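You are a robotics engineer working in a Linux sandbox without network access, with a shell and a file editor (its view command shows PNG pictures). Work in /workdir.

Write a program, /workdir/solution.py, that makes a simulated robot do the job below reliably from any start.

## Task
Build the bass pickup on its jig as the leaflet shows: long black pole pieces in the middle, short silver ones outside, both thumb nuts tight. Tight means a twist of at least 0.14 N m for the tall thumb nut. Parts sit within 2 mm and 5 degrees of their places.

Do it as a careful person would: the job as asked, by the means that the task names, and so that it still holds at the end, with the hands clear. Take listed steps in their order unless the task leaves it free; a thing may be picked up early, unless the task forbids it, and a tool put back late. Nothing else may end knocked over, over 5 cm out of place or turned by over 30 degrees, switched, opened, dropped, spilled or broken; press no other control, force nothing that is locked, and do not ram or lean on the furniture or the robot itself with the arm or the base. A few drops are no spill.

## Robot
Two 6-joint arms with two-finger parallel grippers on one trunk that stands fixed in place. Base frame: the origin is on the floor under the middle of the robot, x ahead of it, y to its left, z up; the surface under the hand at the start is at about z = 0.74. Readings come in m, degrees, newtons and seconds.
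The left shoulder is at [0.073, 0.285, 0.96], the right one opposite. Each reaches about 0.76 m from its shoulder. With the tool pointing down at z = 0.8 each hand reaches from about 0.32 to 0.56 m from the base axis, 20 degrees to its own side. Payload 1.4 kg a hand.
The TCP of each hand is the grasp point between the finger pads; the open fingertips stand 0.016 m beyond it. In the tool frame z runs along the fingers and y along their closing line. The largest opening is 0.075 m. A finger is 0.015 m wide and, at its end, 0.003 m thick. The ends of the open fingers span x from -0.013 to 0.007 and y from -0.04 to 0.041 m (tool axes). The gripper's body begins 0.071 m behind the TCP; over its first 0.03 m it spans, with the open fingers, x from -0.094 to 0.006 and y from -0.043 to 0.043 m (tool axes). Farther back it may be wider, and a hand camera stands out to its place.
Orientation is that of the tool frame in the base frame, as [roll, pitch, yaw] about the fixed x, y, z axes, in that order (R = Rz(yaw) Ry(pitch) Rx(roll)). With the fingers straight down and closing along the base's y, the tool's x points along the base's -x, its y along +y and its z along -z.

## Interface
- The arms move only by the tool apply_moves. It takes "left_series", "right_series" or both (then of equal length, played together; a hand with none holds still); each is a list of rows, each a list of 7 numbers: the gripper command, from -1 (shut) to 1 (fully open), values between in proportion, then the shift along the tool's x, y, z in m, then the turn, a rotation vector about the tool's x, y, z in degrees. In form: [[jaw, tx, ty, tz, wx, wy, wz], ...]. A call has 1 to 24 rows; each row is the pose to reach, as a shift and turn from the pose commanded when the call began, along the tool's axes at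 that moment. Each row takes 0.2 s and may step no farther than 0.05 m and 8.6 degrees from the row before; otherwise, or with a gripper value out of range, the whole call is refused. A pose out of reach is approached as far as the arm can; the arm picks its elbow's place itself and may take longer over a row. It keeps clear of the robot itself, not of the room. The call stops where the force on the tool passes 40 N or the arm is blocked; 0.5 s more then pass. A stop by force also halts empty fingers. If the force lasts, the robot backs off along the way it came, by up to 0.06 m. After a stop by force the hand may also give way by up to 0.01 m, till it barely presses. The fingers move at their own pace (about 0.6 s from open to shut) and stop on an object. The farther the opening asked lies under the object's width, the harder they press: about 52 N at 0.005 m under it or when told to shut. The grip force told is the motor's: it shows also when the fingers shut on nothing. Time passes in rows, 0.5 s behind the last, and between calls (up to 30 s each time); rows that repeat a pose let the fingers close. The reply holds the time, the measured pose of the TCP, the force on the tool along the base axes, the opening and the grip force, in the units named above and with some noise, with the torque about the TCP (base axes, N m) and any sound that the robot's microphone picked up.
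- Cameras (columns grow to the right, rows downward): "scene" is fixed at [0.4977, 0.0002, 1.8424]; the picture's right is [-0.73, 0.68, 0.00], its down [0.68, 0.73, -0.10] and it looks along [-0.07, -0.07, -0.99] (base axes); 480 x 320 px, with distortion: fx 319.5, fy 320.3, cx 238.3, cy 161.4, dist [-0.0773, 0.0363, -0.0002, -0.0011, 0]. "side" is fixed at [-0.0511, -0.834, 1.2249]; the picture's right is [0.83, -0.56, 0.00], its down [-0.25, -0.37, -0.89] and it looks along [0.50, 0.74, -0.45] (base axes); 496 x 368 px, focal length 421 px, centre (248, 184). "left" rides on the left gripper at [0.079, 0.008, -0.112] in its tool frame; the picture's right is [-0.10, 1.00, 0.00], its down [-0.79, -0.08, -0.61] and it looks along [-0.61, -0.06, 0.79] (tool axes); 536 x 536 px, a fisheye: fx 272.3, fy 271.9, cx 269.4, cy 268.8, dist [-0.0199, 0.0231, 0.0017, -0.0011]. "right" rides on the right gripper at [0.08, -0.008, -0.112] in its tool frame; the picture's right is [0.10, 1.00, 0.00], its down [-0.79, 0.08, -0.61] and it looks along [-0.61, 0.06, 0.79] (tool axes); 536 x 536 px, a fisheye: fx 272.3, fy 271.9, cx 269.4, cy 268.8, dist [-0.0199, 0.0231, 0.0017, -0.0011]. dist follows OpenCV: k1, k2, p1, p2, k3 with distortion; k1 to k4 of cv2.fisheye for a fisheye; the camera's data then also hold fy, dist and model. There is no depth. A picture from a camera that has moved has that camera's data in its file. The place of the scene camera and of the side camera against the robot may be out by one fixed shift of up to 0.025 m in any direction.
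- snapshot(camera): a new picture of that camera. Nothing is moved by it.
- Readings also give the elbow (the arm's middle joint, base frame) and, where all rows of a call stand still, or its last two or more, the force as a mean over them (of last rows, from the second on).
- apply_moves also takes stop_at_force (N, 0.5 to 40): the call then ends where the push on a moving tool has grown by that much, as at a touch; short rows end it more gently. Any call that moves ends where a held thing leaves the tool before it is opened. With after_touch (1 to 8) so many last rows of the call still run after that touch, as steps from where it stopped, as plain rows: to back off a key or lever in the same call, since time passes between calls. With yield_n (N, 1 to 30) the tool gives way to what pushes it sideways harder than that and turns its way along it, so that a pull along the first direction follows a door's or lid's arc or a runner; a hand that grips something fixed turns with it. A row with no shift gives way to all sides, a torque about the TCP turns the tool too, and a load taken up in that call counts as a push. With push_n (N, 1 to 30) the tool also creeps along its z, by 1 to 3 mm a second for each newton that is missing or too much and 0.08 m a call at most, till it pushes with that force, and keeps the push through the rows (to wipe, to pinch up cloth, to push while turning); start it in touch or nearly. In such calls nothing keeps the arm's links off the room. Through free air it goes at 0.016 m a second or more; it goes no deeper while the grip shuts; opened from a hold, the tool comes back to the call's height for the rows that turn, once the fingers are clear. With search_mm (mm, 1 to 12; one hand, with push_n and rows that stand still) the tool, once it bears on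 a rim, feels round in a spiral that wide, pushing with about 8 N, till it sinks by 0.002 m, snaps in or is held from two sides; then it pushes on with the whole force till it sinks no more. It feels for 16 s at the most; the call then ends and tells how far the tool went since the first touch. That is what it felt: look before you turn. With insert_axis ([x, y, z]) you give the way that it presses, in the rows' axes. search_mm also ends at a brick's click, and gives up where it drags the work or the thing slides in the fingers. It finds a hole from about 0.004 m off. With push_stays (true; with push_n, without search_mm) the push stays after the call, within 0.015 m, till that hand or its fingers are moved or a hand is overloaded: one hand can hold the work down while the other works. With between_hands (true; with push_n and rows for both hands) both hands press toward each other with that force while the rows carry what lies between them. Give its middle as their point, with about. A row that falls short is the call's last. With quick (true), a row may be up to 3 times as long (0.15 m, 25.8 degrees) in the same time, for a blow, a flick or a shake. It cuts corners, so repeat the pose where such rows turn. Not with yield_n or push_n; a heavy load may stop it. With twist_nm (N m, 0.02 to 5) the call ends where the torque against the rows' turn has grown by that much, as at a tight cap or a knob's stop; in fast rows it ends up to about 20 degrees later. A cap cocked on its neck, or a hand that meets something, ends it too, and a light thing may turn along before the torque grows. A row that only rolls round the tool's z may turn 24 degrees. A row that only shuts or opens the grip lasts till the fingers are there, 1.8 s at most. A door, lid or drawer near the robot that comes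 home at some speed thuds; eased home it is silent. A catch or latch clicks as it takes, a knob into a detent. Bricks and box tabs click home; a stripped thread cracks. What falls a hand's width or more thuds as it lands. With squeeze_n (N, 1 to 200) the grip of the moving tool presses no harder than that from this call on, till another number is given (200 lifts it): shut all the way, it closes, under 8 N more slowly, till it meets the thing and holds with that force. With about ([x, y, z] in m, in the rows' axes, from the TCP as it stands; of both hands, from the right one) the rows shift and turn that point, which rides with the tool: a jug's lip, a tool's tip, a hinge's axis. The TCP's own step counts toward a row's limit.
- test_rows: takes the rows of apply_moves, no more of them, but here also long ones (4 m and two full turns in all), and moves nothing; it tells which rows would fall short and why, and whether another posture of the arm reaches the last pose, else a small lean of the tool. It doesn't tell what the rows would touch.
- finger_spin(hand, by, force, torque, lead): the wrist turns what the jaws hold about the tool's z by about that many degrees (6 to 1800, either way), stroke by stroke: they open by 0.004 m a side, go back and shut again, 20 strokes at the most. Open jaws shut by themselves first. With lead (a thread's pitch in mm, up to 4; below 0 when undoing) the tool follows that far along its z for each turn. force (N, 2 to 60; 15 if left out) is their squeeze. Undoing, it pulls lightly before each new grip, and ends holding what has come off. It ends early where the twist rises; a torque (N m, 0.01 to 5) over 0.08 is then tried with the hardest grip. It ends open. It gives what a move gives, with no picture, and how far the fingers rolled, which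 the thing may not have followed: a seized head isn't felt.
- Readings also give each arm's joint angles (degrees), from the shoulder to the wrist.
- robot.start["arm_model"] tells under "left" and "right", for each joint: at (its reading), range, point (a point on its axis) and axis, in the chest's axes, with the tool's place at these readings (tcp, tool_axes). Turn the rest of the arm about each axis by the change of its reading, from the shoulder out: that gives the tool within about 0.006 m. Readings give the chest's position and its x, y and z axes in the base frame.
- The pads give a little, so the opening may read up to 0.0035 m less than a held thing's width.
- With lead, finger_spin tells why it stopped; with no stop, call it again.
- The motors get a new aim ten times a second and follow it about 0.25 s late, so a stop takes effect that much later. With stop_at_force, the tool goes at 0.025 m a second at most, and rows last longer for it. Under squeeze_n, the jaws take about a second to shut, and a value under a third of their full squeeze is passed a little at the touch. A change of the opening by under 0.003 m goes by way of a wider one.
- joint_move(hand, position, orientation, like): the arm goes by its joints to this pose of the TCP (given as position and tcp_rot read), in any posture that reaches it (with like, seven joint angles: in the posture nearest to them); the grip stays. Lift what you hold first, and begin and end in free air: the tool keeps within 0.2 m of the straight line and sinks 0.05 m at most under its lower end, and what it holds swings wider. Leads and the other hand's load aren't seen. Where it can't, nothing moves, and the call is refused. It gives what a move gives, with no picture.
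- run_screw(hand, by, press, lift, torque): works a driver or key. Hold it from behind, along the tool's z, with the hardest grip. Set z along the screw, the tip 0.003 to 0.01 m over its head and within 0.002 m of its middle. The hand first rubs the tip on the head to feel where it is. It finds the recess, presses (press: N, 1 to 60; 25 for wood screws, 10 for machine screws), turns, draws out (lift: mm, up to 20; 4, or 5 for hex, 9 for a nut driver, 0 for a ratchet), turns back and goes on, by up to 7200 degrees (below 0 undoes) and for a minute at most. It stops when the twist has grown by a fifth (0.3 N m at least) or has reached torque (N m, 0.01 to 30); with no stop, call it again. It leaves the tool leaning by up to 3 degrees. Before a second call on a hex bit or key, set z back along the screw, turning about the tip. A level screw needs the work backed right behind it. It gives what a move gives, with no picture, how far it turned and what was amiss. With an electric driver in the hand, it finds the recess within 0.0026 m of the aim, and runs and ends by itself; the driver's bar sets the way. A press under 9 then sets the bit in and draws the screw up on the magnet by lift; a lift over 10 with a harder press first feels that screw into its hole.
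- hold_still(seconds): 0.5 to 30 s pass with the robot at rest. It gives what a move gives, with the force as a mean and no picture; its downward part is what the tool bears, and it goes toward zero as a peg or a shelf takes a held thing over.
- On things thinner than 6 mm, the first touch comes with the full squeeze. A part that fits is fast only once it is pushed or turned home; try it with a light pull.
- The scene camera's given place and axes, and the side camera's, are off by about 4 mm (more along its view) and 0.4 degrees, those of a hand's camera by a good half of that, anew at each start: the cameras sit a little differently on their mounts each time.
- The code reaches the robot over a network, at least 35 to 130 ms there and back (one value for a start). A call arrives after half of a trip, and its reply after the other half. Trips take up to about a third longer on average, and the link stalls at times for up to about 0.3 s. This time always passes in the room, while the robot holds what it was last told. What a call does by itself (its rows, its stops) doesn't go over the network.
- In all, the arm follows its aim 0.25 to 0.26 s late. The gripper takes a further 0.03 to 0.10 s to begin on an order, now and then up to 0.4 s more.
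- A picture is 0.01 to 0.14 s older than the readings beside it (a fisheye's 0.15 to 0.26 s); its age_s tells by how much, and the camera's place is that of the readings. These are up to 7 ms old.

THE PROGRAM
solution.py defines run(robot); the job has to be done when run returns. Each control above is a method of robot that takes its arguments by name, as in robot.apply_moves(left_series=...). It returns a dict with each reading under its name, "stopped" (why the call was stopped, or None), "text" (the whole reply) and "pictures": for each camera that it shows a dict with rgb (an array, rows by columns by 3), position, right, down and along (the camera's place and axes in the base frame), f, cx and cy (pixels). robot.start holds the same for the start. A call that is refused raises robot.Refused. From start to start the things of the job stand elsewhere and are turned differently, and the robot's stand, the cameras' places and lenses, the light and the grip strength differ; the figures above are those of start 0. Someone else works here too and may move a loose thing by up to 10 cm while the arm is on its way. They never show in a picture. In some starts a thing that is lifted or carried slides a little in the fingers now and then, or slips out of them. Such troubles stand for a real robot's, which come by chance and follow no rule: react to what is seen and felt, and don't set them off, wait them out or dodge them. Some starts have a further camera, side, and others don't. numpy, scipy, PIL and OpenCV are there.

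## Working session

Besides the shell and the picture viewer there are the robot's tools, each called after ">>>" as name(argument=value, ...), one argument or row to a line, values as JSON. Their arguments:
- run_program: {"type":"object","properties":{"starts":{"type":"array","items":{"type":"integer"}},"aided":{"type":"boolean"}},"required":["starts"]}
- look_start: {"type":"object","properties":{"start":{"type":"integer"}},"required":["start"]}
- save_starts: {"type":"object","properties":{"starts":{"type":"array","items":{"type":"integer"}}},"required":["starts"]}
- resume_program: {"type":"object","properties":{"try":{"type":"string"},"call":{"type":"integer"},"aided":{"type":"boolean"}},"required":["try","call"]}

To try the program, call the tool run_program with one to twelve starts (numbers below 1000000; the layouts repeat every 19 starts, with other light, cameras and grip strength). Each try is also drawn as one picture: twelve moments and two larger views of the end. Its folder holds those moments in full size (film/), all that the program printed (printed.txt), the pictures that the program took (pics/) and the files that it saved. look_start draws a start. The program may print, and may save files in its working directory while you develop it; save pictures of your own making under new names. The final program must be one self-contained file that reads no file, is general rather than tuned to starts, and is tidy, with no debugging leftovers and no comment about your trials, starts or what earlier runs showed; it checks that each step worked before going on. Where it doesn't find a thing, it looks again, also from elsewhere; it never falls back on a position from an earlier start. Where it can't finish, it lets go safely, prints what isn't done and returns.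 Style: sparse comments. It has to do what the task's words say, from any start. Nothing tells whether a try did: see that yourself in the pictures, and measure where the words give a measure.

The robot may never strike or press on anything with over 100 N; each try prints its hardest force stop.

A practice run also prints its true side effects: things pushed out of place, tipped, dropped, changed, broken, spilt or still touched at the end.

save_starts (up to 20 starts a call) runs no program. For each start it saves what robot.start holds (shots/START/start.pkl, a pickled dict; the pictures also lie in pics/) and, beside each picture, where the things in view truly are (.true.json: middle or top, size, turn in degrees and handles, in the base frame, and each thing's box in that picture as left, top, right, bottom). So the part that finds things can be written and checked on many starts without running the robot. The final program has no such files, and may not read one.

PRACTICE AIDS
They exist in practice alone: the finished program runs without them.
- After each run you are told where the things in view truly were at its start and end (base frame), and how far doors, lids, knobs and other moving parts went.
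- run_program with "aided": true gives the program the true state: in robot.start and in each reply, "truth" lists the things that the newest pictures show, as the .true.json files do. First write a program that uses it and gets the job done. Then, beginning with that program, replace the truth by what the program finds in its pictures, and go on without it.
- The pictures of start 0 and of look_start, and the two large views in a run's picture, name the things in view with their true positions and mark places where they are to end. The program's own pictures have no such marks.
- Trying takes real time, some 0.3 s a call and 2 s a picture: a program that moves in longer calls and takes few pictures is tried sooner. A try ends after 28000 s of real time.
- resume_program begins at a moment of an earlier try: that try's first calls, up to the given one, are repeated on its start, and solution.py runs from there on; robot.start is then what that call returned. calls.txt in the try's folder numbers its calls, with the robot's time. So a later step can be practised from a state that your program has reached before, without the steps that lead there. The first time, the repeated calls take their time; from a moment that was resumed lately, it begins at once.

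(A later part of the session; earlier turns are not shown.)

```bash
cd /workdir/src; cat f_plan.py
```

```text
# ---------------------------------------------------------------- grips

FINGERTIPS = np.array([(x, 0, 15.5) for x in (6.5, -1)]) * MM
TRAVEL = 0.845
ROUND = ("long pole", "short pole", "nut")
RAKED = ("spacer", "bar", "coil", "shell")
ALL_ROUND = range(0, 360, 30)

# Where the fingers take a part, which ways they may close there, its width there, how high over its underside
# the fingertips stay, and how poor the grip is. A rough grip serves only to move the part on the table.
Style = collections.namedtuple("Style", "at yaws width tip cost")
ROUGH = 1.5
STYLES = {
    "plate": [Style((39.5, 0), (0, 180), 34.5, 5.5, 0)] + [Style((39.5, y), ALL_ROUND, 2.5, 6, ROUGH) for y in (16, -16)],
    "spacer": [Style((0, 0), (0,), 8, 0.8, 0), Style((0, 0), (90,), 48, 0.8, 1)],
    "bar": [Style((0, 0), (0,), 21, 1, 0), Style((22, 0), (0, 180), 21, 1, ROUGH), Style((0, 0), (90,), 69, 1, 2)],
    "coil": [Style((0, 0), (0,), 20.7, 1.5, 0), Style((26, 0), (0, 180), 20.7, 1.5, ROUGH), Style((0, 0), (0,), 20.7, 6, ROUGH)],
    "long pole": [Style((0, 0), (0,), 9.5, 16.5, 0)],
    "short pole": [Style((0, 0), (0,), 9.5, 14.5, 0)],
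    "shell": [Style((0, 0), (0,), 59.1, 7, 0), Style((30, 0), (0, 180), 59.1, 4, ROUGH), Style((0, 0), (0,), 59.1, 13.5, ROUGH)],
    "nut": [Style((0, 0), (0,), 20, 20.5, 0)],
}
# The pitches of the hand at which its camera shows a held part well enough to seat it.
SEATING = {"long pole": (15, 40), "short pole": (15, 40), "nut": (-15, 35)}
Hold = collections.namedtuple("Hold", "style pad G cost")
Grip = collections.namedtuple("Grip", "cost arm hold like opening")
Way = collections.namedtuple("Way", "cost take put")


def holds(kind):
    """The ways to hold a part; G is the tool in the part's frame, pad is the point of the tool that pinches."""
    pad = np.array([0.5 if kind in ROUND or kind == "plate" else 2.5, 0, 12]) * MM
    low, high = SEATING.get(kind, (-30, 55))
    across = [-105, -90, -75, 75, 90, 105] * (kind in LYING)
    for style, pitch in itertools.product(STYLES[kind], [*range(-50, 66, 5), *across]):
        for yaw in style.yaws:
            R = downward(yaw, pitch)
            rise = ((pad - FINGERTIPS) @ R[2]).max()
            G = frame(np.array([*style.at, style.tip]) * MM + UP * rise - R @ pad, R)
            yield Hold(style, pad, G, style.cost if low <= pitch <= high else max(style.cost, ROUGH))


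def pitch_of(tools):
    return np.arcsin(np.clip(-tools[..., 2, 0], -1, 1)) / DEG


def likenesses(kind):
    """The turns after which a part looks the same."""
    turns = [place(yaw=yaw) for yaw in range(0, 360, 15 if kind in ROUND else 180)]
    flip = frame(2 * SHAPES[kind].middle, rot("x", 180))
    return np.array(turns + [flip @ T for T in turns if "pole" in kind or kind == "spacer"])


def off_table(tools):
    """The tool frames, lifted where the fingertips would touch the table, and by how much."""
    lift = np.maximum(0, TABLE + 0.7 * MM - tools[..., 2, 3] - (tools[..., 2, :3] @ FINGERTIPS.T).min(-1))
    tools = tools.copy()
    tools[..., 2, 3] += lift
    return tools, lift


def resting(shape, T, floor=TABLE):
    """The frame, moved straight down till the shape touches the floor."""
    return shifted(T, UP * (floor - apply(T, shape.rims[:, :3])[:, 2].min()))


def bearing(arm, point):
    d = point - shoulder(arm.side)
    return np.arctan2(d[1], d[0]) / DEG


def hand_points(opening):
    """Points on the hand in the tool frame, and the room that each needs."""
    points = []
    for z, back, thick in ((15.5, -1, 2.6), (12, -5.5, 3.2), (8, -11, 3.9), (3, -15.5, 4.8), (-4, -22, 6), (-12, -29, 7.4),
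                           (-26, -42, 13.5), (-42, -57, 20), (-56, -70, 27)):
        for share, side in itertools.product(np.linspace(0, 1, 3 if z > 5 else 6), (1, -1)):
            for y in (0, thick + (2.6 - thick) * share * 0.7):
                points.append((6.5 + (back - 6.5) * share, side * (opening / 2 + y), z, max(0, 4 - z) * 0.08))
    points += [(x, y, z, 6) for x in np.linspace(-94, 6, 6) for y in np.linspace(-47, 47, 6) for z in (-60, -100)]
    points += [(x, y, -112, 6) for x in (25, 45) for y in (-12, 12)] + [(80, y, -112, 20) for y in (-8, 8)]
    points = np.array(points) * MM
    return points[:, :3], points[:, 3]


OPEN_HAND = hand_points(75)[0]


def room_for(points, need, things):
    """The least clearance, in mm, of points in the room from things given as (shape, frame)."""
    room = 0.03
    for shape, T in things:
        local = apply(inv(T), points)
        near = np.linalg.norm(local - shape.middle, axis=1) < shape.radius + 0.04
        if near.any():
            room = min(room, (shape.clearance(local[near]) - need[near]).min())
    return room / MM


def effort(arm, tools):
    """How ill the tool frames suit the arm; infinite where it can't come down to them."""
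    tools, lift = off_table(tools)
    high = tools.copy()
    high[..., 2, 3] += 0.03
    margin = np.minimum(arm.margin(tools), arm.margin(high))
    pitch, roll = pitch_of(tools), np.arcsin(np.clip(tools[..., 2, 1], -1, 1)) / DEG
    stretch = np.maximum(0, 88 - arm.ideal(tools)[..., 2])
    cost = (np.maximum(0, 12 - margin) / 8) ** 2 + (stretch / 32) ** 2 + ((pitch - 5) / 35) ** 2 + (roll / 25) ** 2
    cost = cost + arm.shunned(tools)
    return np.where((margin > 1) & (lift < 3 * MM) & (tools[..., 2, 2] < -0.35), cost, np.inf)


class Planner:
    """Finds grips that take one part from place to place."""

    def __init__(self, world, arms, thing):
        self.arms, self.kind, self.shape = arms, thing.kind, thing.shape
        self.others = [(t.shape, t.T) for t in world.things if t is not thing]
        self.holds, self.likes = list(holds(thing.kind)), likenesses(thing.kind)
        self.outline = self.shape.rims[::max(1, len(self.shape.rims) // 40), :3]
        self.G = self.likes @ np.array([hold.G for hold in self.holds])[:, None]
        self.costs = np.array([hold.cost for hold in self.holds])

    def efforts(self, arm, T, seated):
        cost = effort(arm, T @ self.G)
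        if seated:
            cost[self.costs >= ROUGH] = np.inf
            if self.kind == "nut":
                cost = np.max([np.roll(cost, k, 1) for k in range(7)], 0)
        return cost

    def room(self, tool, opening, T):
        """The room, in mm, that the hand has beside the part at T."""
        points, need = hand_points(opening)
        points = apply(tool, points)
        return min(room_for(points + UP * 1.5 * MM, need, self.others), room_for(points, need, [(self.shape, T)]) + 2,
                   (points[:, 2] - TABLE - need).min() / MM + 3.3)

    def grip(self, arm, h, T, efforts, seated=False):
        """The best grip with this hold that has room, or None."""
        hold, best = self.holds[h], None
        for k in np.argsort(efforts):
            if efforts[k] >= (best.cost if best else np.inf):
                break
            tool = off_table(T @ self.G[h, k])[0]
            for gap in (7, 4.5, 2.5 if seated else 3):
                opening = min(hold.style.width + 2 * gap, 75)
                room = self.room(tool, opening, T)
                cost = efforts[k] + (max(0, 4 - room) / 2.5) ** 2 + (7 - gap) / (15 if seated else 5)
                if room > 0.8 and (not best or cost < best.cost):
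                    best = Grip(cost, arm, hold, self.likes[k], opening * MM)
                if room >= 4:
                    break
        return best

    def grips(self, T, seated, count):
        """Some of the best grips at T."""
        found = []
        for arm in self.arms:
            efforts = self.efforts(arm, T, seated)
            order = [h for h in np.argsort(efforts.min(1) + self.costs) if efforts[h].min() < np.inf]
            found += itertools.islice(filter(None, (self.grip(arm, h, T, efforts[h], seated) for h in order)), count)
        return found

    def direct(self, T, goal, seated=True):
        """The best way from T to the goal without letting go, or None."""
        options, best = [], None
        for arm in self.arms:
            here, there = self.efforts(arm, T, False), self.efforts(arm, goal, seated)
            bounds = here.min(1) + there.min(1) + self.costs
            options += [(bounds[h], arm, h, here[h], there[h]) for h in np.flatnonzero(bounds < np.inf)]
        for bound, arm, h, here, there in sorted(options, key=lambda option: option[0]):
            if best and bound >= best.cost:
                break
            take = self.grip(arm, h, T, here)
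            put = take and self.grip(arm, h, goal, there, seated)
            if put and (not best or take.cost + put.cost + self.costs[h] < best.cost):
                best = Way(take.cost + put.cost + self.costs[h], take, put)
        return best

    def free_places(self, rest, step=0.025):
        """Frames on the table where the part has room, and a cost for having little."""
        period = 1 if self.kind in ROUND and tilt_of(rest) < 45 else 360 if self.kind == "nut" else 180
        places = np.array([frame((x, y, TABLE), rot("z", yaw)) for x in np.arange(0.26, 0.58, step)
                           for y in np.arange(-0.45, 0.48, step) for yaw in range(0, period, 30)])
        points = np.einsum("vij,nj->vni", places[:, :3, :3], apply(rest, self.outline) * [1, 1, 0]) + places[:, None, :3, 3]
        room = np.full(len(places), 0.04)
        for shape, T in self.others:
            near = np.linalg.norm(places[:, :3, 3] - T[:3, 3], axis=1) < shape.radius + self.shape.radius + 0.05
            room[near] = np.minimum(room[near], shape.clearance(apply(inv(T), points[near] + UP * 3 * MM)).min(1, initial=1))
        return places[room > 0.014] @ rest, (0.04 - room[room > 0.014]) * 40

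    def least_effort(self, grips, places):
        costs = [effort(g.arm, places[:, None] @ self.likes @ g.hold.G).min(1) + g.cost + g.hold.cost for g in grips]
        return np.min(costs + [np.full(len(places), np.inf)], 0)

    def stopover(self, T, places, cost, onward, count):
        """The best way from T to one of the places, given the way on from there, as (cost, way, place), or None."""
        cost = cost + self.least_effort(self.grips(T, False, 4), places) + np.linalg.norm(places[:, :3, 3] - T[:3, 3], axis=1) * 2
        found = []
        for v in np.argsort(cost)[:10 * count]:
            first = cost[v] < np.inf and len(found) < count and self.direct(T, places[v], False)
            second = first and onward(places[v])
            if second:
                found.append((first.cost + second[0], first, places[v]))
        return min(found, key=lambda option: option[0], default=None)

    def staged(self, T, goal):
        """By way of a place on the table, where the part is set upright and taken anew."""
        places, cost = self.free_places(place(z=4 * (self.kind == "spacer" and tilt_of(T) > 45)))
        cost = cost + self.least_effort(self.grips(goal, True, 4), places)
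        return self.stopover(T, places, cost, lambda U: self.direct(U, goal), 3)

    def relaid(self, T, goal):
        """For a lying part that can't be set upright from where it is: by way of a better place to lie."""
        places, cost = self.free_places(LYING[self.kind], 0.04)
        slanting = [hold for hold in self.holds if round(pitch_of(hold.G)) in (-40, 50)]
        cost = cost + self.least_effort([Grip(0, arm, hold, None, 0) for arm in self.arms for hold in slanting], places)
        return self.stopover(T, places, cost, lambda U: self.staged(U, goal), 1)

    def clear(self, T):
        points = apply(T, self.outline) + UP * 2 * MM
        return room_for(points, np.zeros(len(points)), self.others) > 4

    def dragged(self, T, point, facing, way):
        """The part's frames as a point of its side is pushed along the way, 5 mm apart, while it has room."""
        gyration = 0.85 * (self.shape.high[:2] ** 2).sum()
        for _ in range(20):
            lever = np.cross(UP, T[:3, :3] @ point)
            push = np.linalg.solve(np.eye(3) + np.outer(lever, lever) / gyration, way * 5 * MM)
            T = frame(T[:3, 3] + push, turn(UP * (lever @ push) / gyration) @ T[:3, :3])
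            if T[:3, :3] @ facing @ unit(push) > -0.75 or not self.clear(T):
                return
            yield T

    def remoteness(self, T):
        """A cost for a part that no grip reaches: how near it can be drawn from T."""
        costs = []
        for arm in self.arms:
            way = (shoulder(arm.side) - T[:3, 3]) * [1, 1, 0]
            free = next((d for d in np.arange(0, 0.15, 0.02) if not self.clear(shifted(T, unit(way) * (d + 0.02)))), 0.16)
            costs.append(3 + 20 * (norm(way) - 0.7 * free))
        return min(costs)

    def hook(self, T, point, facing):
        """The easiest grip that has the shut fingertips beside this point of the part, or None."""
        tip, out, options = apply(T, point), T[:3, :3] @ facing * MM, []
        for arm, swing, pitch in itertools.product(self.arms, (-20, -10, 0, 10, 20), range(21, 52, 3)):
            R = downward(bearing(arm, tip) + swing, pitch)
            tool = frame(tip - R @ FINGERTIPS[0], R)
            options.append((float(effort(arm, shifted(tool, 8 * out))), arm, tool))
        points, need = hand_points(0)
        for cost, arm, tool in sorted(options, key=lambda option: option[0]):
            beside = (shifted(tool, back * out) for back in range(4, 26 * (cost < 8)))
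            tool = next((U for U in beside if room_for(apply(U, points), need, [(self.shape, T)]) > 2.5), None)
            if tool is not None and effort(arm, tool) < np.inf and self.room(tool, 0, T) > 1:
                hold = Hold(Style((0, 0), (), 0, point[2] / MM, 0), None, inv(T) @ tool, 0)
                return Grip(float(effort(arm, tool)), arm, hold, None, 0.0)

    def pushes(self, T):
        """The ways to push the part with shut fingertips, as (cost, grip, push, place). Pushes on an end are less sure."""
        slab = max(self.shape.slabs, key=lambda s: s.z1)
        sides = [((x, y), (0, y)) for x in (-0.7, -0.3, 0, 0.3, 0.7) for y in (1, -1)] + [((x, 0), (x, 0)) for x in (1, -1)]
        for at, facing in sides:
            point, facing = np.r_[slab.half * at, max(MM, slab.z1 - 5.5 * MM)], np.r_[facing, 0]
            grip = self.hook(T, point, facing)
            for skew in (-24, -12, 0, 12, 24) if grip else ():
                way = -rot("z", yaw_of(T) + skew) @ facing
                for step, U in enumerate(self.dragged(T, point, facing, way), 1):
                    push = way * (5 * step + 3) * MM
                    end = shifted(T @ grip.hold.G, push)
                    if step % 2 == 0 and (effort(grip.arm, end) == np.inf or self.room(end, 0, raised(T, -99)) < 1):
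                        break
                    if step % 2 == 0 and step > 2:
                        yield grip.cost / 5 + step / 30 + abs(skew) / 60 + abs(facing[0]), grip, push, U

    def raked(self, T):
        """For a part that no grip reaches: a push to where one does, or else toward it, as (grip, push, place), or None."""
        pushes, best = list(self.pushes(T)), (np.inf, None)
        bounds = [cost + min((self.efforts(arm, U, False).min(1) + self.costs).min() for arm in self.arms) for cost, *_, U in pushes]
        for k in np.argsort(bounds)[:40]:
            for grip in self.grips(pushes[k][3], False, 1) if bounds[k] < min(best[0], 9) else ():
                best = min(best, (pushes[k][0] + grip.cost + grip.hold.cost, pushes[k][1:]), key=lambda option: option[0])
        nearer = ((cost / 4 + self.remoteness(push[2]), push) for cost, *push in pushes)
        return best[1] or min(itertools.chain([(self.remoteness(T), None)], nearer), key=lambda option: option[0])[1]
```

```bash
cd /workdir/src; cat g_find.py h_job.py
```

```text
# ---------------------------------------------------------------- finding things

BENCH = (0.17, 0.80, -0.62, 0.68)
BEHIND = (0.62, 0.90, -0.5, 0.5)
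GRID = (np.mgrid[:90, :90][::-1].reshape(2, -1).T + 0.5) / 90
SLID = spread(4, 0.2, 0.2, 5)
TIPPED = spread(4, 7, 9, 5)
LEANING = ("plate", "bar", "coil", "shell")

# How many there are, the least quality of a find, and bounds on its brightness and warmth against the table's.
Looks = collections.namedtuple("Looks", "count least bright warm")
ANY = (-9, 9)
LOOKS = {"tray": Looks(1, 0.32, (-1.2, -0.15), (0.08, 9)),
         "rack": Looks(1, 0.3, (-1.2, -0.15), (0.08, 9)),
         "shell": Looks(1, 0.5, (-0.55, 9), (-0.15, 0.55)),
         "plate": Looks(1, 0.46, ANY, ANY),
         "coil": Looks(2, 0.46, (-9, -0.3), (-0.2, 0.4)),
         "spacer": Looks(2, 0.44, (-0.15, 9), (0.0, 0.65)),
         "nut": Looks(2, 0.45, ANY, (0.15, 9)),
         "bar": Looks(1, 0.45, (-0.8, -0.1), (-0.15, 0.1)),
         "long pole": Looks(4, 0.47, (-9, -0.4), (-9, 0.25)),
         "short pole": Looks(4, 0.33, (-0.4, 9), (-9, 0.2))}
HOLDERS = {"spacer": "tray", "long pole": "rack", "short pole": "rack"}


def level_cov(T, xy, z, tilt, yaw):
    """A spread along the room's axes, for a frame that may lie on its side."""
    A = np.kron(np.eye(2), T[:3, :3].T)
    return A @ spread(xy, z, tilt, yaw) @ A.T


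def around(point, radius):
    return point[0] - radius, point[0] + radius, point[1] - radius, point[1] + radius


def clear_part(view):
    """A mask of the picture without the hand."""
    rows, cols = view.rgb.shape[:2]
    uv = GRID * (cols, rows)
    jaws, T = view.screens[0]
    hidden = jaws.blocks(apply(inv(T), view.rays(uv) * 0.3), inv(T)[:3, 3], 2 * MM)
    mask = (view.within(uv, 8) & ~hidden).reshape(90, 90).astype(np.float32)
    return cv2.resize(cv2.erode(mask, np.ones((2, 2))), (cols, rows))


def clearness(view, shape, T):
    """How well the picture shows a shape at T."""
    seen = inv(view.camera().T) @ T
    eye = inv(seen)[:3, 3]
    share = len(Outline(view, shape, seen, view.screens).p) / max(1, len(shape.edges(eye)[0]))
    steep = (view.camera().T[2, 3] - T[2, 3]) / norm(eye)
    return (share > (0.2 if shape.radius > 0.2 else 0.45)) * share * steep * (0.25 / max(norm(eye), 0.2)) ** 2


class Finder:
    """Looks for things in a set of pictures."""

    def __init__(self, world, views):
        self.world, self.views, self.doubts = world, views, []
        self.masks = [clear_part(view) for view in views]
        for thing in world.things:
            self.explain(thing)

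    def explain(self, thing):
        """The edges of a known thing count for no other."""
        for view, mask in zip(self.views, self.masks):
            T = inv(view.camera().T) @ thing.T
            if thing.kind == "leaflet":
                rays = apply(inv(T), view.rays(GRID * mask.shape[::-1]) * 0.8)
                clear = ~thing.shape.blocks(rays, inv(T)[:3, 3], 6 * MM)
                mask *= cv2.resize(clear.reshape(90, 90).astype(np.float32), mask.shape[::-1]) ** 2
            for u, v in view.lens(apply(T, Outline(view, thing.shape, T).p)):
                cv2.circle(mask, (int(u + 0.5), int(v + 0.5)), 2, 0, -1)

    def weights(self, shape, T):
        return np.array([clearness(view, shape, T) for view in self.views])

    def settle(self, kind, pose, cov):
        """Adds a thing near the pose and fits it to the best pictures. Gives it and its mean quality."""
        thing = self.world.add(kind, pose, cov)
        weights = self.weights(thing.shape, thing.T)
        order = [k for k in np.argsort(-weights)[:4] if weights[k] > max(0.05, 0.15 * weights.max())]
        quality = [self.world.observe(self.views[k], thing) for k in order]
        return thing, np.dot(quality, weights[order]) / (weights[order].sum() + 0.05)

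    def rate(self, kind, pose, cov):
        with self.world.supposing():
            thing, quality = self.settle(kind, pose, cov)
            taken = any(overlap(thing, other) for other in self.world.things if other is not thing)
            if not pose.H.any():
                quality *= min(1.0, 1.4 - 1.2 * self.borrowed(thing))
            quality *= 0.8 ** sum(kind == k and norm(thing.centre - p) < 0.008 and abs(thing.T[:3, 2] @ axis) > 0.7
                                  for k, p, axis in self.world.refuted)
            rests = apply(thing.T, thing.shape.rims[:, :3])[:, 2].min() > TABLE - 0.005 and abs(
                tilt_of(thing.T) - tilt_of(pose.T)) < 32
            at_edge = kind in LEANING and thing.centre[0] < BENCH[0] + 0.07 and thing.T[2, 3] > TABLE + 0.004
            return quality * (rests and not taken and not at_edge and self.coloured(thing)), kind, pose, cov

    def borrowed(self, thing):
        """The share of its edges that lie on those of known things."""
        weights, shares = self.weights(thing.shape, thing.T), []
        order = np.argsort(-weights)[:3]
        for k in order:
            view, T = self.views[k], inv(self.views[k].camera().T) @ thing.T
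            uv = view.lens(apply(T, Outline(view, thing.shape, T, view.screens).p))
            shares.append((view.sample(uv[None], self.masks[k], cv2.INTER_LINEAR) < 0.3).mean() if len(uv) else 0.0)
        return np.dot(shares, weights[order]) / (weights[order].sum() + 1e-6)

    def coloured(self, thing):
        return all(low < value < high for value, (low, high) in zip(self.colour(thing), LOOKS[thing.kind][2:]))

    def colour(self, thing):
        """The brightness of its top against the table's, and how much warmer it is."""
        slab = max(thing.shape.slabs, key=lambda s: s.half.prod() * (s.z1 + 0.01))
        xy = slab.at + slab.half * np.array(list(itertools.product((-0.5, -0.2, 0.2, 0.5), repeat=2)))
        points = apply(thing.T, np.c_[xy, np.full(len(xy), slab.z1)]) if tilt_of(thing.T) < 45 else apply(
            thing.T, np.c_[xy / 2, np.linspace(0.2, 0.8, len(xy)) * slab.z1])
        a = np.linspace(0, 2 * np.pi, 40)
        ring = np.vstack([np.c_[thing.centre[:2] + (thing.shape.radius + r) * np.c_[np.cos(a), np.sin(a)], 0 * a + TABLE]
                          for r in (0.02, 0.05, 0.09)])
        found, weights = [], self.weights(thing.shape, thing.T)
        for k in np.argsort(-weights)[:3]:
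            view = self.views[k]
            own, table = (view.lens(apply(inv(view.camera().T), p))[None] for p in (points, ring))
            own, table = np.median(view.sample(own)[0], 0), view.sample(table)[0][view.sample(table, self.masks[k])[0] > 0.5]
            if weights[k] > 0.05 and len(table) > 9:
                table = table[np.argsort(np.ptp(table, axis=1) / (table.mean(1) + 1) - table.mean(1) / 500)[:len(table) // 2]]
                ratio = np.log((own.clip(0) + 8) / (np.median(table, 0) + 8))
                found.append((ratio.mean(), ratio[0] - ratio[2]))
        return np.median(found, 0) if found else np.zeros(2)

    def accept(self, options, margin=0.0):
        """Takes the best option, if it is good enough. One in a holder may owe edges to that, and so counts less."""
        options = [option for option in options if option[0] > LOOKS[option[1]].least + margin]
        if options:
            quality, kind, *best = max(options, key=lambda option: option[0] * (0.85 if option[2].H.any() else 1))
            thing, _ = self.settle(kind, *best)
            self.explain(thing)
            for holder in self.world.all(HOLDERS.get(kind)):
                if holder.shape.slabs[0].distance(apply(inv(holder.T), thing.centre)[:2], holes=False) < 0:
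                    thing.put(thing.pose, 0.0, holder)
            trace("  found", thing, quality, *self.colour(thing))
            return thing

    def accept_best(self, kind, options):
        least = LOOKS[kind].least
        while self.missing(kind) and self.accept(options):
            options = [self.rate(*option[1:]) if option[0] > least else option for option in options if self.missing(kind)]
        self.doubts += [(quality, kind, pose.T[:3, 3]) for quality, _, pose, _ in options if quality > 0.2]

    def missing(self, kind):
        return LOOKS[kind].count - len(self.world.all(kind))

    def options(self, kind, box, lift=0):
        """Rated places in the box for things that rest on the table, or about so many mm over it."""
        box, options = common(box, BENCH), []
        for template in TEMPLATES[kind] if box else ():
            for _, T in template.spots(self.views, self.masks, box, self.missing(kind) + (2 if lift else 3), lift=lift):
                free = level_cov(T, 3, 1, 2, 4) if kind in ROUND else level_cov(T, 5, 5, 12, 5)
                options.append(self.rate(kind, known(T), free if lift else level_cov(T, 3, 0.2, 0.2, 3)))
                if kind in LEANING and options[-1][0] < 0.6 and not lift:
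                    leaning = self.rate(kind, known(raised(T, 7)), spread(6, 7, 12, 5))
                    options[-1] = leaning if leaning[0] > options[-1][0] + 0.06 else options[-1]
                if sum(option[0] > LOOKS[kind].least + 0.15 for option in options) >= self.missing(kind):
                    return options
        return options

    def ledges(self, box):
        """Where in the box, and how many mm over the table, a part may have come to rest on something."""
        found = []
        for thing in self.world.all("tray", "rack", "jig", "bar", "coil", "shell"):
            corners = apply(thing.T, thing.shape.rims[:, :3])
            low, high = corners.min(0), corners.max(0)
            lift = (thing.T[2, 3] - TABLE + thing.shape.slabs[0].z1) / MM
            found.append((common(box, (low[0], high[0], low[1], high[1])), lift))
        return [ledge for ledge in found if ledge[0]]

    def brighter(self, T, inside, outside):
        """How surely the points inside are whiter than those outside."""
        total = count = 0
        for view, mask in zip(self.views, self.masks):
            uv = view.lens(apply(inv(view.camera().T) @ T, np.stack([inside, outside])))
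            weight = (view.sample(uv, mask, cv2.INTER_LINEAR) * view.within(uv)).prod(0)
            white = np.log(view.sample(uv, how=cv2.INTER_LINEAR).min(-1) + 8)
            total, count = total + np.tanh((white[0] - white[1]) / 0.15) @ weight, count + weight.sum()
        return total / (count + 10)

    def search_leaflet(self):
        """Its foot gives a line, and its white margins the place along that."""
        ends = [np.array([(end * x, y, 0) for y in range(-130, 131, 10)]) * MM for end in (1, -1) for x in (205, 216)]
        options = []
        for _, T in TEMPLATES["leaflet"][0].spots(self.views, self.masks, BEHIND, 3):
            with self.world.supposing():
                T = self.settle("leaflet", known(T), level_cov(T, 20, 1, 1, 3))[0].T
            options += [T @ place(x) for x in range(-200, 201, 5)]
        T = max(options, key=lambda T: self.brighter(T, *ends[:2]) + self.brighter(T, *ends[2:]))
        self.explain(self.world.add("leaflet", known(T), spread(3, 3, 1, 1)))

    def in_holders(self, kind, margin):
        """Takes the parts that clearly are in their holder. Gives the less clear ones."""
        places = {"rack": [(place(*hole, 5), spread(0.5, 0.2, 1, 0.1)) for hole in RACK_HOLES],
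                  "tray": [(place(x, 63.6, 14), spread(1.5, 0.3, 0.5, 2)) for x in (32.5, -32.5)]}
        unclear = []
        for holder in self.world.all(HOLDERS.get(kind)):
            for T, cov in places[holder.kind]:
                options = [self.rate(k, holder.pose @ T, cov) for k in HOLDERS if HOLDERS[k] == holder.kind and self.missing(k)]
                if options and not self.accept(options, margin):
                    unclear.append(max(options, key=lambda option: option[0]))
        return [option for option in unclear if option[1] == kind]

    def search(self, box=BENCH, closely=False):
        for kind in LOOKS:
            options = self.in_holders(kind, 0.15 * closely) if self.missing(kind) else []
            for area, lift in [(box, 0)] + self.ledges(box) * (closely and kind not in ("tray", "rack")):
                if self.missing(kind):
                    options += self.options(kind, area, lift)
            self.accept_best(kind, options)
        for kind in LEANING:
            if self.missing(kind):
                self.accept_best(kind, self.options(kind, box, 12))


def common(a, b):
    """What two boxes have in common, or None."""
    box = max(a[0], b[0]), min(a[1], b[1]), max(a[2], b[2]), min(a[3], b[3])
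    return box if box[0] < box[1] and box[2] < box[3] else None


def overlap(a, b):
    """Whether the first thing lies where the second is."""
    high = a.shape.high
    p = apply(inv(b.T) @ a.T, np.array([(x, 0, z) for x in (-0.6, 0, 0.6) for z in (0.3, 0.7)]) * high)
    holes = b.kind == "rack"
    inside = [(s.distance(p[:, :2], holes) < 0) & (p[:, 2] > s.z0) & (p[:, 2] < s.z1) for s in b.shape.slabs]
    return np.any(inside, 0).mean() > 0.4


# ---------------------------------------------------------------- getting about and looking

# Where the left hand's camera looks at first: the spot (None for the jig), yaw, pitch and distance.
TOUR = [(None, -85, 0, 0.24), (None, 25, 0, 0.25), ((0.64, 0.22), 0, 15, 0.30), ((0.55, 0.5), 30, 0, 0.31),
        ((0.30, 0.36), 20, -20, 0.32), ((0.29, 0.1), -50, -20, 0.31)]
JIG_AREA = (0.33, 0.67, -0.22, 0.27)
SWEEP = [np.array([x, y * sign, TABLE]) for x, sign in ((0.29, 1), (0.47, -1), (0.65, 1)) for y in np.arange(-0.51, 0.52, 0.17)]


class Failure(Exception):
    """The job can't be finished."""


class Bench:
    def __init__(self, robot):
        self.robot, self.world = robot, World()
        self.arms = [Arm(robot, self.world, name) for name in SIDE]
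        self.jig, self.doubts, self.emptied = None, [], []

    def over(self, arm, T, height=TRAVEL):
        """A frame above T that the arm reaches, clear of the leaflet."""
        T = shifted(T, UP * max(0, height - T[2, 3]))
        inward = unit((shoulder(arm.side) - T[:3, 3]) * [1, 1, 0])
        nearer = (shifted(T, inward * step) for step in np.arange(0, 0.12, 0.005))
        return next((U for U in nearer if arm.margin(U) > 1 and self.before_leaflet(U)), T)

    def before_leaflet(self, T):
        return all(leaflet.shape.clearance(apply(inv(leaflet.T) @ T, OPEN_HAND)).min() > 0.025
                   for leaflet in self.world.all("leaflet"))

    def travel(self, arm, T, opening=None):
        """Up, across and down to T, once the other hand is out of the way."""
        for other in self.arms:
            if other is not arm and norm(other.T[:3, 3] - self.rest(other)[:3, 3]) > 0.05:
                self.park(other)
        self.cross(arm, T, opening)

    def arrive(self, arm, T, opening=None):
        """Travels to T for fine work. Near the edge of its reach the arm's commanded pose drifts, so it is set anew."""
        self.travel(arm, T, opening)
        arm.command(arm.sent)

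    def cross(self, arm, T, opening=None):
        def high(U):
            hanging = apply(U @ arm.held.local, arm.held.shape.rims[::20, :3]) if arm.held else np.zeros((0, 3))
            lowest = np.vstack([apply(U, OPEN_HAND), hanging])[:, 2].min()
            return self.over(arm, U, max(TRAVEL, U[2, 3] + TABLE + 0.08 - lowest))

        start, end = high(arm.T), high(T)
        between = [arm.base @ forward(arm.side, q)[0] for q in np.linspace(arm.ideal(start), arm.ideal(end), 8)[1:-1]]
        arm.go(start, *map(high, between), end, T, opening=opening, free=True)

    def rest(self, arm):
        return frame((0.2, -0.5 * arm.side, 0.95), downward(-50 * arm.side))

    def park(self, arm):
        self.cross(arm, self.rest(arm))

    def aimed(self, arm, point, yaw, pitch, distance, off=0.4):
        """The tool's frame that has the point in the free part of its camera's picture."""
        R = downward(yaw, pitch)
        return frame(point - R @ (arm.mount.local[:3, 3] + distance * np.array([-np.sin(off), 0, np.cos(off)])), R)

    def view_from(self, arm, spot, yaw, pitch, distance):
        for lean in range(pitch, 60, 3):
            T = self.aimed(arm, np.array([*spot[:2], TABLE]), yaw, lean, distance)
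            if arm.margin(T) > 6:
                break
        return self.visit(arm, T)

    def visit(self, arm, T):
        """A picture from T, or from as near to it as the hand gets."""
        with contextlib.suppress(Mishap):
            self.travel(arm, T, opening=0.075)
        return arm.view()

    def views_of(self, point, distance, count=2):
        """The steepest pictures of the point that the hands can take, each from another side."""
        options, views, rays = [], [], []
        for arm, swing, pitch, off, more in itertools.product(
                self.arms, range(-100, 101, 25), range(-20, 61, 10), (0.1, 0.35), (0, 0.04, 0.1)):
            T = self.aimed(arm, point, bearing(arm, point) + swing, pitch, distance + more, off)
            if T[2, 3] > TRAVEL - 0.02 and arm.margin(T) > 6:
                ray = unit(apply(T, arm.mount.local[:3, 3]) - point)
                options.append((2 * (1 - ray[2]) + 5 * more + 0.1 * arm.shunned(T), ray, arm, T))
        for _ in range(count):
            options.sort(key=lambda o: o[0] + sum(2 * max(0, 0.45 - norm(o[1] - ray)) for ray in rays)
                         + np.abs(o[2].ideal(o[3]) - o[2].q).max() / 600)
            for _, ray, arm, T in itertools.islice((o for o in options if self.before_leaflet(o[3])), 1):
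                views.append(self.world.keep(self.with_jig(self.visit(arm, T))))
                rays.append(ray)
        return views

    def with_jig(self, view):
        if clearness(view, self.jig.shape, self.jig.T) > 0.12:
            self.world.observe(view, self.jig, least=0.45)
        return view

    def find_jig(self, arm):
        for yaw, distance in ((25, 0.36), (60, 0.33), (0, 0.33)):
            view = self.view_from(arm, (0.47, -0.05 * arm.side), yaw * arm.side, 0, distance)
            for _, T in TEMPLATES["jig"][0].spots([view], [clear_part(view)], JIG_AREA, 2, 1.5):
                jig = self.jig or self.world.add("jig", known(T), spread(40, 0.3, 0.05, 8))
                if self.world.observe(view, jig, least=0.45, guess=inv(view.camera().T) @ T) > 0.45:
                    self.jig = jig
                    return view
                if not self.jig:
                    self.world.forget(jig)
        raise Failure("the jig is not to be seen")

    def survey(self):
        for arm in self.arms:
            arm.find_mount(arm.view(self.robot.start["pictures"][arm.name]))
        for arm in self.arms[::-1]:
            self.park(arm)
            if not arm.mounted:
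                arm.find_mount(arm.view())
        views = []
        for arm in self.arms:
            views.append(self.world.keep(self.find_jig(arm)))
            for spot, yaw, pitch, distance in TOUR:
                spot = np.array(spot) * [1, -arm.side] if spot else self.jig.centre
                views.append(self.world.keep(self.with_jig(self.view_from(arm, spot, -yaw * arm.side, pitch, distance))))
        finder = Finder(self.world, views)
        finder.search_leaflet()
        finder.search()
        self.doubts = sorted(finder.doubts, key=lambda doubt: -doubt[0])
        for kind in LOOKS:
            for point in self.likely(kind)[:2]:
                if finder.missing(kind):
                    self.search_at(point, kind)

    def likely(self, kind):
        """Places where a part that is missing may be."""
        holders = [holder.centre for holder in self.world.all(HOLDERS.get(kind))]
        return holders + [point for _, doubted, point in self.doubts if doubted == kind]

    def search_at(self, point, kind):
        self.doubts = [doubt for doubt in self.doubts if doubt[1] != kind or norm(doubt[2] - point) > 0.05]
        before = list(self.world.things)
        finder = Finder(self.world, self.views_of(np.array([*point[:2], TABLE + 0.01]), 0.22))
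        finder.search(around(point, 0.135), closely=True)
        for thing in self.world.things:
            thing.fresh = thing.fresh or thing not in before

    def loose(self, kind):
        return [thing for thing in self.world.all(kind) if not thing.seat]

    def find(self, kind):
        """The loose parts of a kind. Looks for one that was just lost, and goes on looking until there is one."""
        lost = [point for quality, doubted, point in self.doubts if doubted == kind and quality >= 1]
        for point in lost[:1]:
            self.search_at(point, kind)
            self.doubts.insert(0, (0.9, kind, point))
        places = lost[1:] + self.emptied[:1] * (not lost and kind not in ROUND) + self.likely(kind)[:5]
        start = (lost + places + [self.jig.centre])[0]
        for point in places + sorted(SWEEP, key=lambda p: norm(p - start)):
            if self.loose(kind):
                break
            self.search_at(point, kind)
        if not self.loose(kind):
            raise Failure("no " + kind + " is to be found")
        return self.loose(kind)

    def refute(self, thing):
        self.world.refuted.append((thing.kind, thing.centre, thing.T[:3, 2]))
        self.lose(thing, thing.centre)

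    def lose(self, thing, point):
        """The thing is not where it was thought to be, but may be near the point."""
        self.doubts = [(1.0, t.kind, point) for t in self.world.things if thing in (t, t.parent)] + self.doubts
        self.world.forget(thing)
```

```bash
cd /workdir/src; sed -n 1,280p i_job.py
```

```text
# ---------------------------------------------------------------- the job

# Where a part sits on the plate (the plate and the nuts on the jig). Then, in mm: how high over that it first meets its
# guides, how far it sinks to be on them, under which height it may be let go, and to which it is lowered. Then how well
# it is aimed, in mm and degrees.
Seat = collections.namedtuple("Seat", "kind T entry bite free low aim twist")
SEATS = ([Seat("plate", place(z=JIG_TOP), STUD_TOP - JIG_TOP, 1.8, 4, 0, 0.55, 0.3)]
         + [Seat("spacer", place(x, 0, PLATE_TOP, 90), PIN_TOP - PLATE_TOP, 1.8, 4, 0, 0.5, 1) for x in (39.5, -39.5)]
         + [Seat("bar", place(z=PLATE_TOP), 3.4, 1.6, 1.8, 0, 0.45, 0.6)]
         + [Seat("coil", place(0, y, 7.6), PIN_TOP - 7.6, 1.8, 3, 0, 0.55, 0.5) for y in (-16, 16)]
         + [Seat("long pole", place(*p, PLATE_TOP), 18.6, 1.8, 9, 4, 0.6, 9) for p in INNER]
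         + [Seat("short pole", place(*p, PLATE_TOP), 18.6, 1.8, 10, 5.5, 0.6, 9) for p in OUTER]
         + [Seat("shell", place(z=PLATE_TOP), 17.5, 1.8, 3, 0, 0.6, 0.35)]
         + [Seat("nut", place(*p, JIG_TOP + 5.6), STUD_TOP - JIG_TOP - 5.6, 1.8, 7.8, 5.5, 0.6, 9) for p in STUDS])
ASIDE = [(0, 0)] * 3 + [(1.2, 0), (-1.2, 0), (0, 1.2), (0, -1.2), (0, 0), (1.3, 1.3), (-1.3, -1.3), (1.3, -1.3), (-1.3, 1.3)]
MOUTH = np.array([(r * np.cos(a), r * np.sin(a), 18.6) for r in (1.5, 3) for a in np.arange(8) * np.pi / 4]) * MM
COIL_TOPS = np.array(list(itertools.product((-19, 0, 19), (-22, -10, 10, 22), [20.2]))) * MM
SHOULDER_JOINT = np.eye(6)[1]
THREAD = 0.8
TIGHT = 0.22


class Job(Bench):

    # ---- taking and laying down

    def look_at(self, arm, thing, tipped=False):
        """A picture of a loose part and of what stands near it. Gives how well the part was seen."""
        view = arm.view()
        for mark in self.world.all("jig", "tray", "rack"):
            if norm(mark.centre - thing.centre) < 0.14:
                quality = self.world.observe(view, mark, *[SLID] * (mark is not self.jig))
                if mark is thing.parent and quality < 0.25 and not thing.fresh:
                    self.lose(mark, mark.centre)
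                    raise Mishap("the " + mark.kind + " is not where it was")
        slacks = [] if thing.parent and thing.kind in ROUND else [level_cov(thing.T, 4, 0.2, 0.2, 5)]
        return self.world.observe(view, thing, *slacks, *[TIPPED] * bool(tipped and thing.kind in LEANING), least=0.22, gain=0.1)

    def approach(self, thing, grip):
        """Brings the open fingers round the part, watching it on the way down."""
        arm, style = grip.arm, grip.hold.style
        planned, seen = thing.T, [0.0 if thing.fresh else 0.5]

        def tool(height):
            return raised(off_table(thing.T @ grip.hold.G)[0], height)

        def watch(first=False):
            seen.append(self.look_at(arm, thing, first or tilt_of(thing.T) > 3))
            if len(seen) > 3 and max(seen) < 0.22:
                self.refute(thing)
                raise Mishap("there is no " + thing.kind + " where one seemed to be")
            if seen[-1] < 0.4 * seen[-2] - 0.02:
                self.lose(thing, thing.centre)
                raise Mishap("the " + thing.kind + " is not where it was")
            if (np.abs(untwist(inv(planned) @ thing.T)) > 10 * UNITS).any():
                raise Mishap("the " + thing.kind + " has moved")

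        self.arrive(arm, self.over(arm, tool(55), 0), opening=0.075)
        watch(True)
        arm.line(tool(max(12, thing.shape.high[2] / MM - style.tip + 9)), opening=min(grip.opening + 0.012, 0.075))
        watch()
        across = 1.3 if grip.opening - style.width * MM > 0.008 else 0.8
        arm.settle(tool((arm.T[2, 3] - tool(0)[2, 3]) / MM), (2 * across, 2 * across, 4, 2, 2, 2), 2)
        arm.line(tool(3), step=10, opening=grip.opening)
        along = 1.0 if thing.kind in ROUND or thing.kind == "plate" else 2.0
        for attempt in range(4):
            watch()
            miss = np.abs(arm.miss(tool(0))[0])
            if attempt and (miss < np.array([along, across, 0.9, 1.2, 1.2, 1.3]) * (1 + 0.35 * attempt)).all():
                break
            arm.settle(tool(0), (along, across, 0.8, 1, 1, 1))
        trace("grasp", arm.miss(tool(0))[0])

    def pick(self, thing, grip):
        arm, hold = grip.arm, grip.hold
        thing.put(thing.pose @ grip.like, 0.0, thing.parent)
        self.approach(thing, grip)
        self.emptied.append(thing.centre)
        holder, thing.fresh = thing.parent, False
        arm.play([arm.sent] * 5, 0.0)
        trace("width", arm.width * 1e3)
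        if not self.fits(arm, hold):
            arm.grip(grip.opening)
            arm.rise(35)
            self.refute(thing)
            raise Mishap("the fingers missed the " + thing.kind)
        self.attach(arm, thing, hold)
        arm.rise()
        if holder:
            holder.loosen(spread(1.5, 0, 0, 1.5))
        self.check_held(arm, arm.view(), *self.slides(arm))

    @staticmethod
    def fits(arm, hold):
        return max(hold.style.width - 4.5, 0.7) < arm.width / MM < hold.style.width + 3

    def attach(self, arm, thing, hold):
        """The closing fingers have drawn the part to their middle."""
        thing.put(thing.pose, 0.0, arm)
        arm.held, arm.hold = thing, hold
        pinch = hold.G @ frame(hold.pad)
        A = adjoint(pinch)
        thing.loosen(A @ sigmas(0.4, 2, 0.3, 2, 1, 0.1 if thing.kind in ROUND else 2) @ A.T)
        self.world.assume(arm.pose.inv() @ thing.pose @ pinch, frame(hold.pad), sigmas(99, 0.25, 99, 0.5, 99, 0.5))

    def check_held(self, arm, view, *slips):
        """Follows the part if it has slipped about the pads in one of these ways."""
        thing = arm.held
        if not self.fits(arm, arm.hold):
            raise Mishap("the " + thing.kind + " has left the fingers")
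        A = adjoint(inv(thing.local) @ frame(arm.hold.pad))
        return self.world.observe(view, thing, *[A @ slip @ A.T for slip in slips], least=0.3, gain=0.13)

    @staticmethod
    def slides(arm):
        """A carried part may slide down between the pads and swing about them."""
        slip, down = sigmas(0.7, 0.1, 0.7, 0.3, 5, 0.3), arm.T[2, :3] * [1, 0, 1] * 2.5 * MM
        slip[:3, :3] += np.outer(down, down)
        return slip, slip * 6

    def release(self, arm, opening):
        thing = arm.held
        arm.grip(opening)
        thing.put(thing.pose, spread(0.5, 0.5, 0.5, 0.5))
        arm.held = None
        arm.rise()
        return thing

    def lay_down(self, arm, T, opening):
        thing = arm.held
        self.arrive(arm, raised(T, 30) @ inv(thing.local))
        self.check_held(arm, self.with_jig(arm.view()), *self.slides(arm))
        arm.line(raised(T, 5) @ inv(thing.local), step=12)
        arm.settle(raised(T, 3) @ inv(thing.local), (3, 3, 2, 1.2, 1.2, 4))
        arm.line(raised(T, -3) @ inv(thing.local), step=6)
        self.release(arm, opening)
        T = frame((*thing.T[:2, 3], T[2, 3]), T[:3, :3])
        thing.put(known(T if thing.kind in ROUND else resting(thing.shape, T)), level_cov(T, 2.5, 0.2, 0.2, 3))
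        self.look_at(arm, thing)

    def rake(self, thing, grip, pull, T):
        arm = grip.arm
        self.approach(thing, grip)
        start = thing.T @ grip.hold.G
        thing.put(known(T), spread(9, 0.2, 0.2, 14))
        way = np.linspace(0, 1, int(norm(pull) / 0.003))
        arm.play(arm.led([shifted(start, pull * s - UP * 3 * MM * min(1, 4 * s)) for s in way], 0.85))
        trace("raked", arm.miss(shifted(start, pull))[0])
        arm.rise()
        arm.rise(opening=0.075)
        if self.look_at(arm, thing) < 0.35:
            self.lose(thing, thing.centre)

    # ---- setting a part in its seat

    def base(self, seat):
        return self.jig if seat.kind in ("plate", "nut") else self.world.all("plate")[0]

    def look_at_seat(self, arm, seat, *slips):
        view = arm.view()
        self.world.observe(view, self.jig)
        kinds = {"bar": "spacer", "coil": "spacer", "nut": "shell"}.get(seat.kind, "coil")
        for thing in self.world.all(kinds, "plate" if seat.kind != "nut" else None):
            if thing.seat:
                self.world.observe(view, thing)
        if arm.held:
            self.check_held(arm, view, *slips)
        return view

    def offset(self, arm, seat, goal):
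        """The held part's pose against its seat in the seat's axes, and how each joint changes that."""
        part = arm.held
        D = inv(self.base(seat).T @ goal) @ part.T
        return untwist(D) / UNITS, np.kron(np.eye(2), D[:3, :3]) @ adjoint(inv(part.local)) @ arm.J / UNITS[:, None]

    def guided(self, arm, seat, goal):
        """Whether the held part has gone onto its guides."""
        x = self.offset(arm, seat, goal)[0]
        rise = abs(x[4]) * DEG * arm.held.shape.high[0] / MM / 2
        return x[2] + rise < seat.entry - seat.bite and norm(x[:2]) < 2.8

    @staticmethod
    def check_swing(arm):
        low, high = SEATING.get(arm.held.kind, (-90, 90))
        if not low - 8 < pitch_of(inv(arm.held.local)) < high + 10:
            raise Mishap("the " + arm.held.kind + " has swung in the fingers")

    def aim(self, arm, seat, goal, aside):
        """Nudges the part over its seat, to where lowering the shoulder alone will bring it onto its guides."""
        tolerance = np.array([seat.aim, seat.aim, 2.4, 1.2, 0.9, seat.twist])
        for attempt in range(10):
            self.look_at_seat(arm, seat, *self.slides(arm))
            self.check_swing(arm)
            x, J = self.offset(arm, seat, goal)
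            x[2] -= seat.entry
            onto = np.eye(6) - np.outer(J[:, 1], np.eye(6)[2]) / J[2, 1]
            onto[2] = np.eye(6)[2]
            miss = (np.r_[aside, 4.5, 0, 0, 0] - onto @ x) / tolerance
            trace("aim", x, miss)
            if self.guided(arm, seat, goal) or (np.abs(miss) < 1 + np.array([1, 1, 2, 2, 2, 1]) * 0.12 * (attempt + 1)).all():
                break
            arm.nudge(arm.best_nudge(miss, onto @ J / tolerance[:, None]))

    def tap(self, arm, seat, goal):
        """Lowers the shoulder. Tells whether the part went onto its guides."""
        x, J = self.offset(arm, seat, goal)
        start = arm.q + SHOULDER_JOINT * arm.friction[0, 1]
        down = start + SHOULDER_JOINT * max(0, x[2] - seat.entry + 4) / -J[2, 1]
        arm.play([*np.linspace(start, down, 4)[1:], down, down])
        for more in (0.35, 0.7):
            if self.offset(arm, seat, goal)[0][2] > seat.entry - seat.bite - 0.8:
                arm.play([down + SHOULDER_JOINT * more] * 3)
        self.look_at_seat(arm, seat, sigmas(0.1, 0.1, 0.1, 0.1, 3, 0.1))
        trace("tap", self.offset(arm, seat, goal)[0] - np.eye(6)[2] * seat.entry, self.guided(arm, seat, goal))
        return self.guided(arm, seat, goal)

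    def lower(self, arm, seat, goal):
        """Down the guides. Tells whether the part may be let go."""
        for deeper in (1.5, 4, 7):
            arm.line(self.tool_for(arm, seat, goal, seat.low - deeper), step=5)
            trace("lowered", self.offset(arm, seat, goal)[0])
            if self.offset(arm, seat, goal)[0][2] < seat.free:
                break
        if "pole" not in seat.kind:
            return True
        self.look_at_seat(arm, seat, sigmas(0.2, 0.1, 0.2, 0.1, 12, 0.1))
        x = self.offset(arm, seat, goal)[0]
        trace("down", x)
        return x[2] < seat.entry - 5 and norm(x[:2]) < 3.5 and norm(x[3:5]) < 8

    def feel_depth(self, arm, seat, goal):
        """A round part that does not sink stands on the rim, and that tells how far it is from the camera."""
        part = arm.held
        if part.kind in ROUND and abs(self.offset(arm, seat, goal)[0][2] - seat.entry) < 8:
            part.loosen(along_sight(part, inv(arm.mount.T) @ part.T, 3))
            self.world.assume((self.base(seat).pose @ goal).inv() @ part.pose, place(z=seat.entry), sigmas(99, 99, 0.5, 99, 99, 99))

    def tool_for(self, arm, seat, goal, height):
        return raised(self.base(seat).T @ goal, height) @ inv(arm.held.local)

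    def insert(self, arm, seat, goal):
        self.arrive(arm, self.tool_for(arm, seat, goal, seat.entry + 24))
        self.look_at_seat(arm, seat, *self.slides(arm))
        arm.line(self.tool_for(arm, seat, goal, seat.entry + 7), step=10)
        for aside in ASIDE:
            self.aim(arm, seat, goal, aside)
            if self.tap(arm, seat, goal) and self.lower(arm, seat, goal):
                return
            self.feel_depth(arm, seat, goal)
            x, J = self.offset(arm, seat, goal)
            arm.nudge(SHOULDER_JOINT * max(5, seat.entry + 5 - x[2]) / J[2, 1])
        raise Mishap("the " + seat.kind + " does not go into its seat")

    def sits(self, thing, seat, goal, views):
        """Whether the pictures show the part in its seat rather than near it."""
        base, qualities = self.base(seat), []
        for cov in (spread(0.5, 0.3, 0.2, min(seat.twist, 0.8)), spread(2.5, 4, 4, 3)):
            with self.world.supposing():
                thing.put(base.pose @ goal, cov, base)
                qualities.append(np.mean([self.world.observe(view, thing, least=0.2) for view in views]))
                moved = (apply(inv(base.T @ goal) @ thing.T, thing.shape.rims[:, :3]) - thing.shape.rims[:, :3]) / MM
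        astray = np.abs(moved).max() > 2.8 and moved[:, 2].min() > -1.5
        trace("sits", thing.kind, np.array(qualities), moved.min(0), moved.max(0))
        return qualities[0] > (max(0.25, qualities[1] - 0.12) if astray else 0.2)

    def plugged(self, view, pole, seat):
        """Whether the picture shows a pole in its hole; an empty hole shows the coil's copper."""
        camera, plate = inv(view.camera().T), self.base(seat).T
        screens = view.screens + [(t.shape, camera @ t.T) for t in self.world.all("long pole", "short pole") if t.seat and t is not pole]
        colours = []
        for points in (apply(camera @ plate @ seat.T, MOUTH), apply(camera @ plate, COIL_TOPS)):
            for shape, T in screens:
                points = points[~shape.blocks(apply(inv(T), points), inv(T)[:3, 3], 0.8 * MM)]
            if len(points) < 4:
                return True
            colours.append(np.log(np.median(view.sample(view.lens(points)[None])[0], 0).clip(0) + 5))
        trace("plugged", colours[0] - colours[1], (colours[0] - colours[1]) @ [1, 0, -1])
        return (colours[0] - colours[1]) @ [1, 0, -1] < 1.15
```

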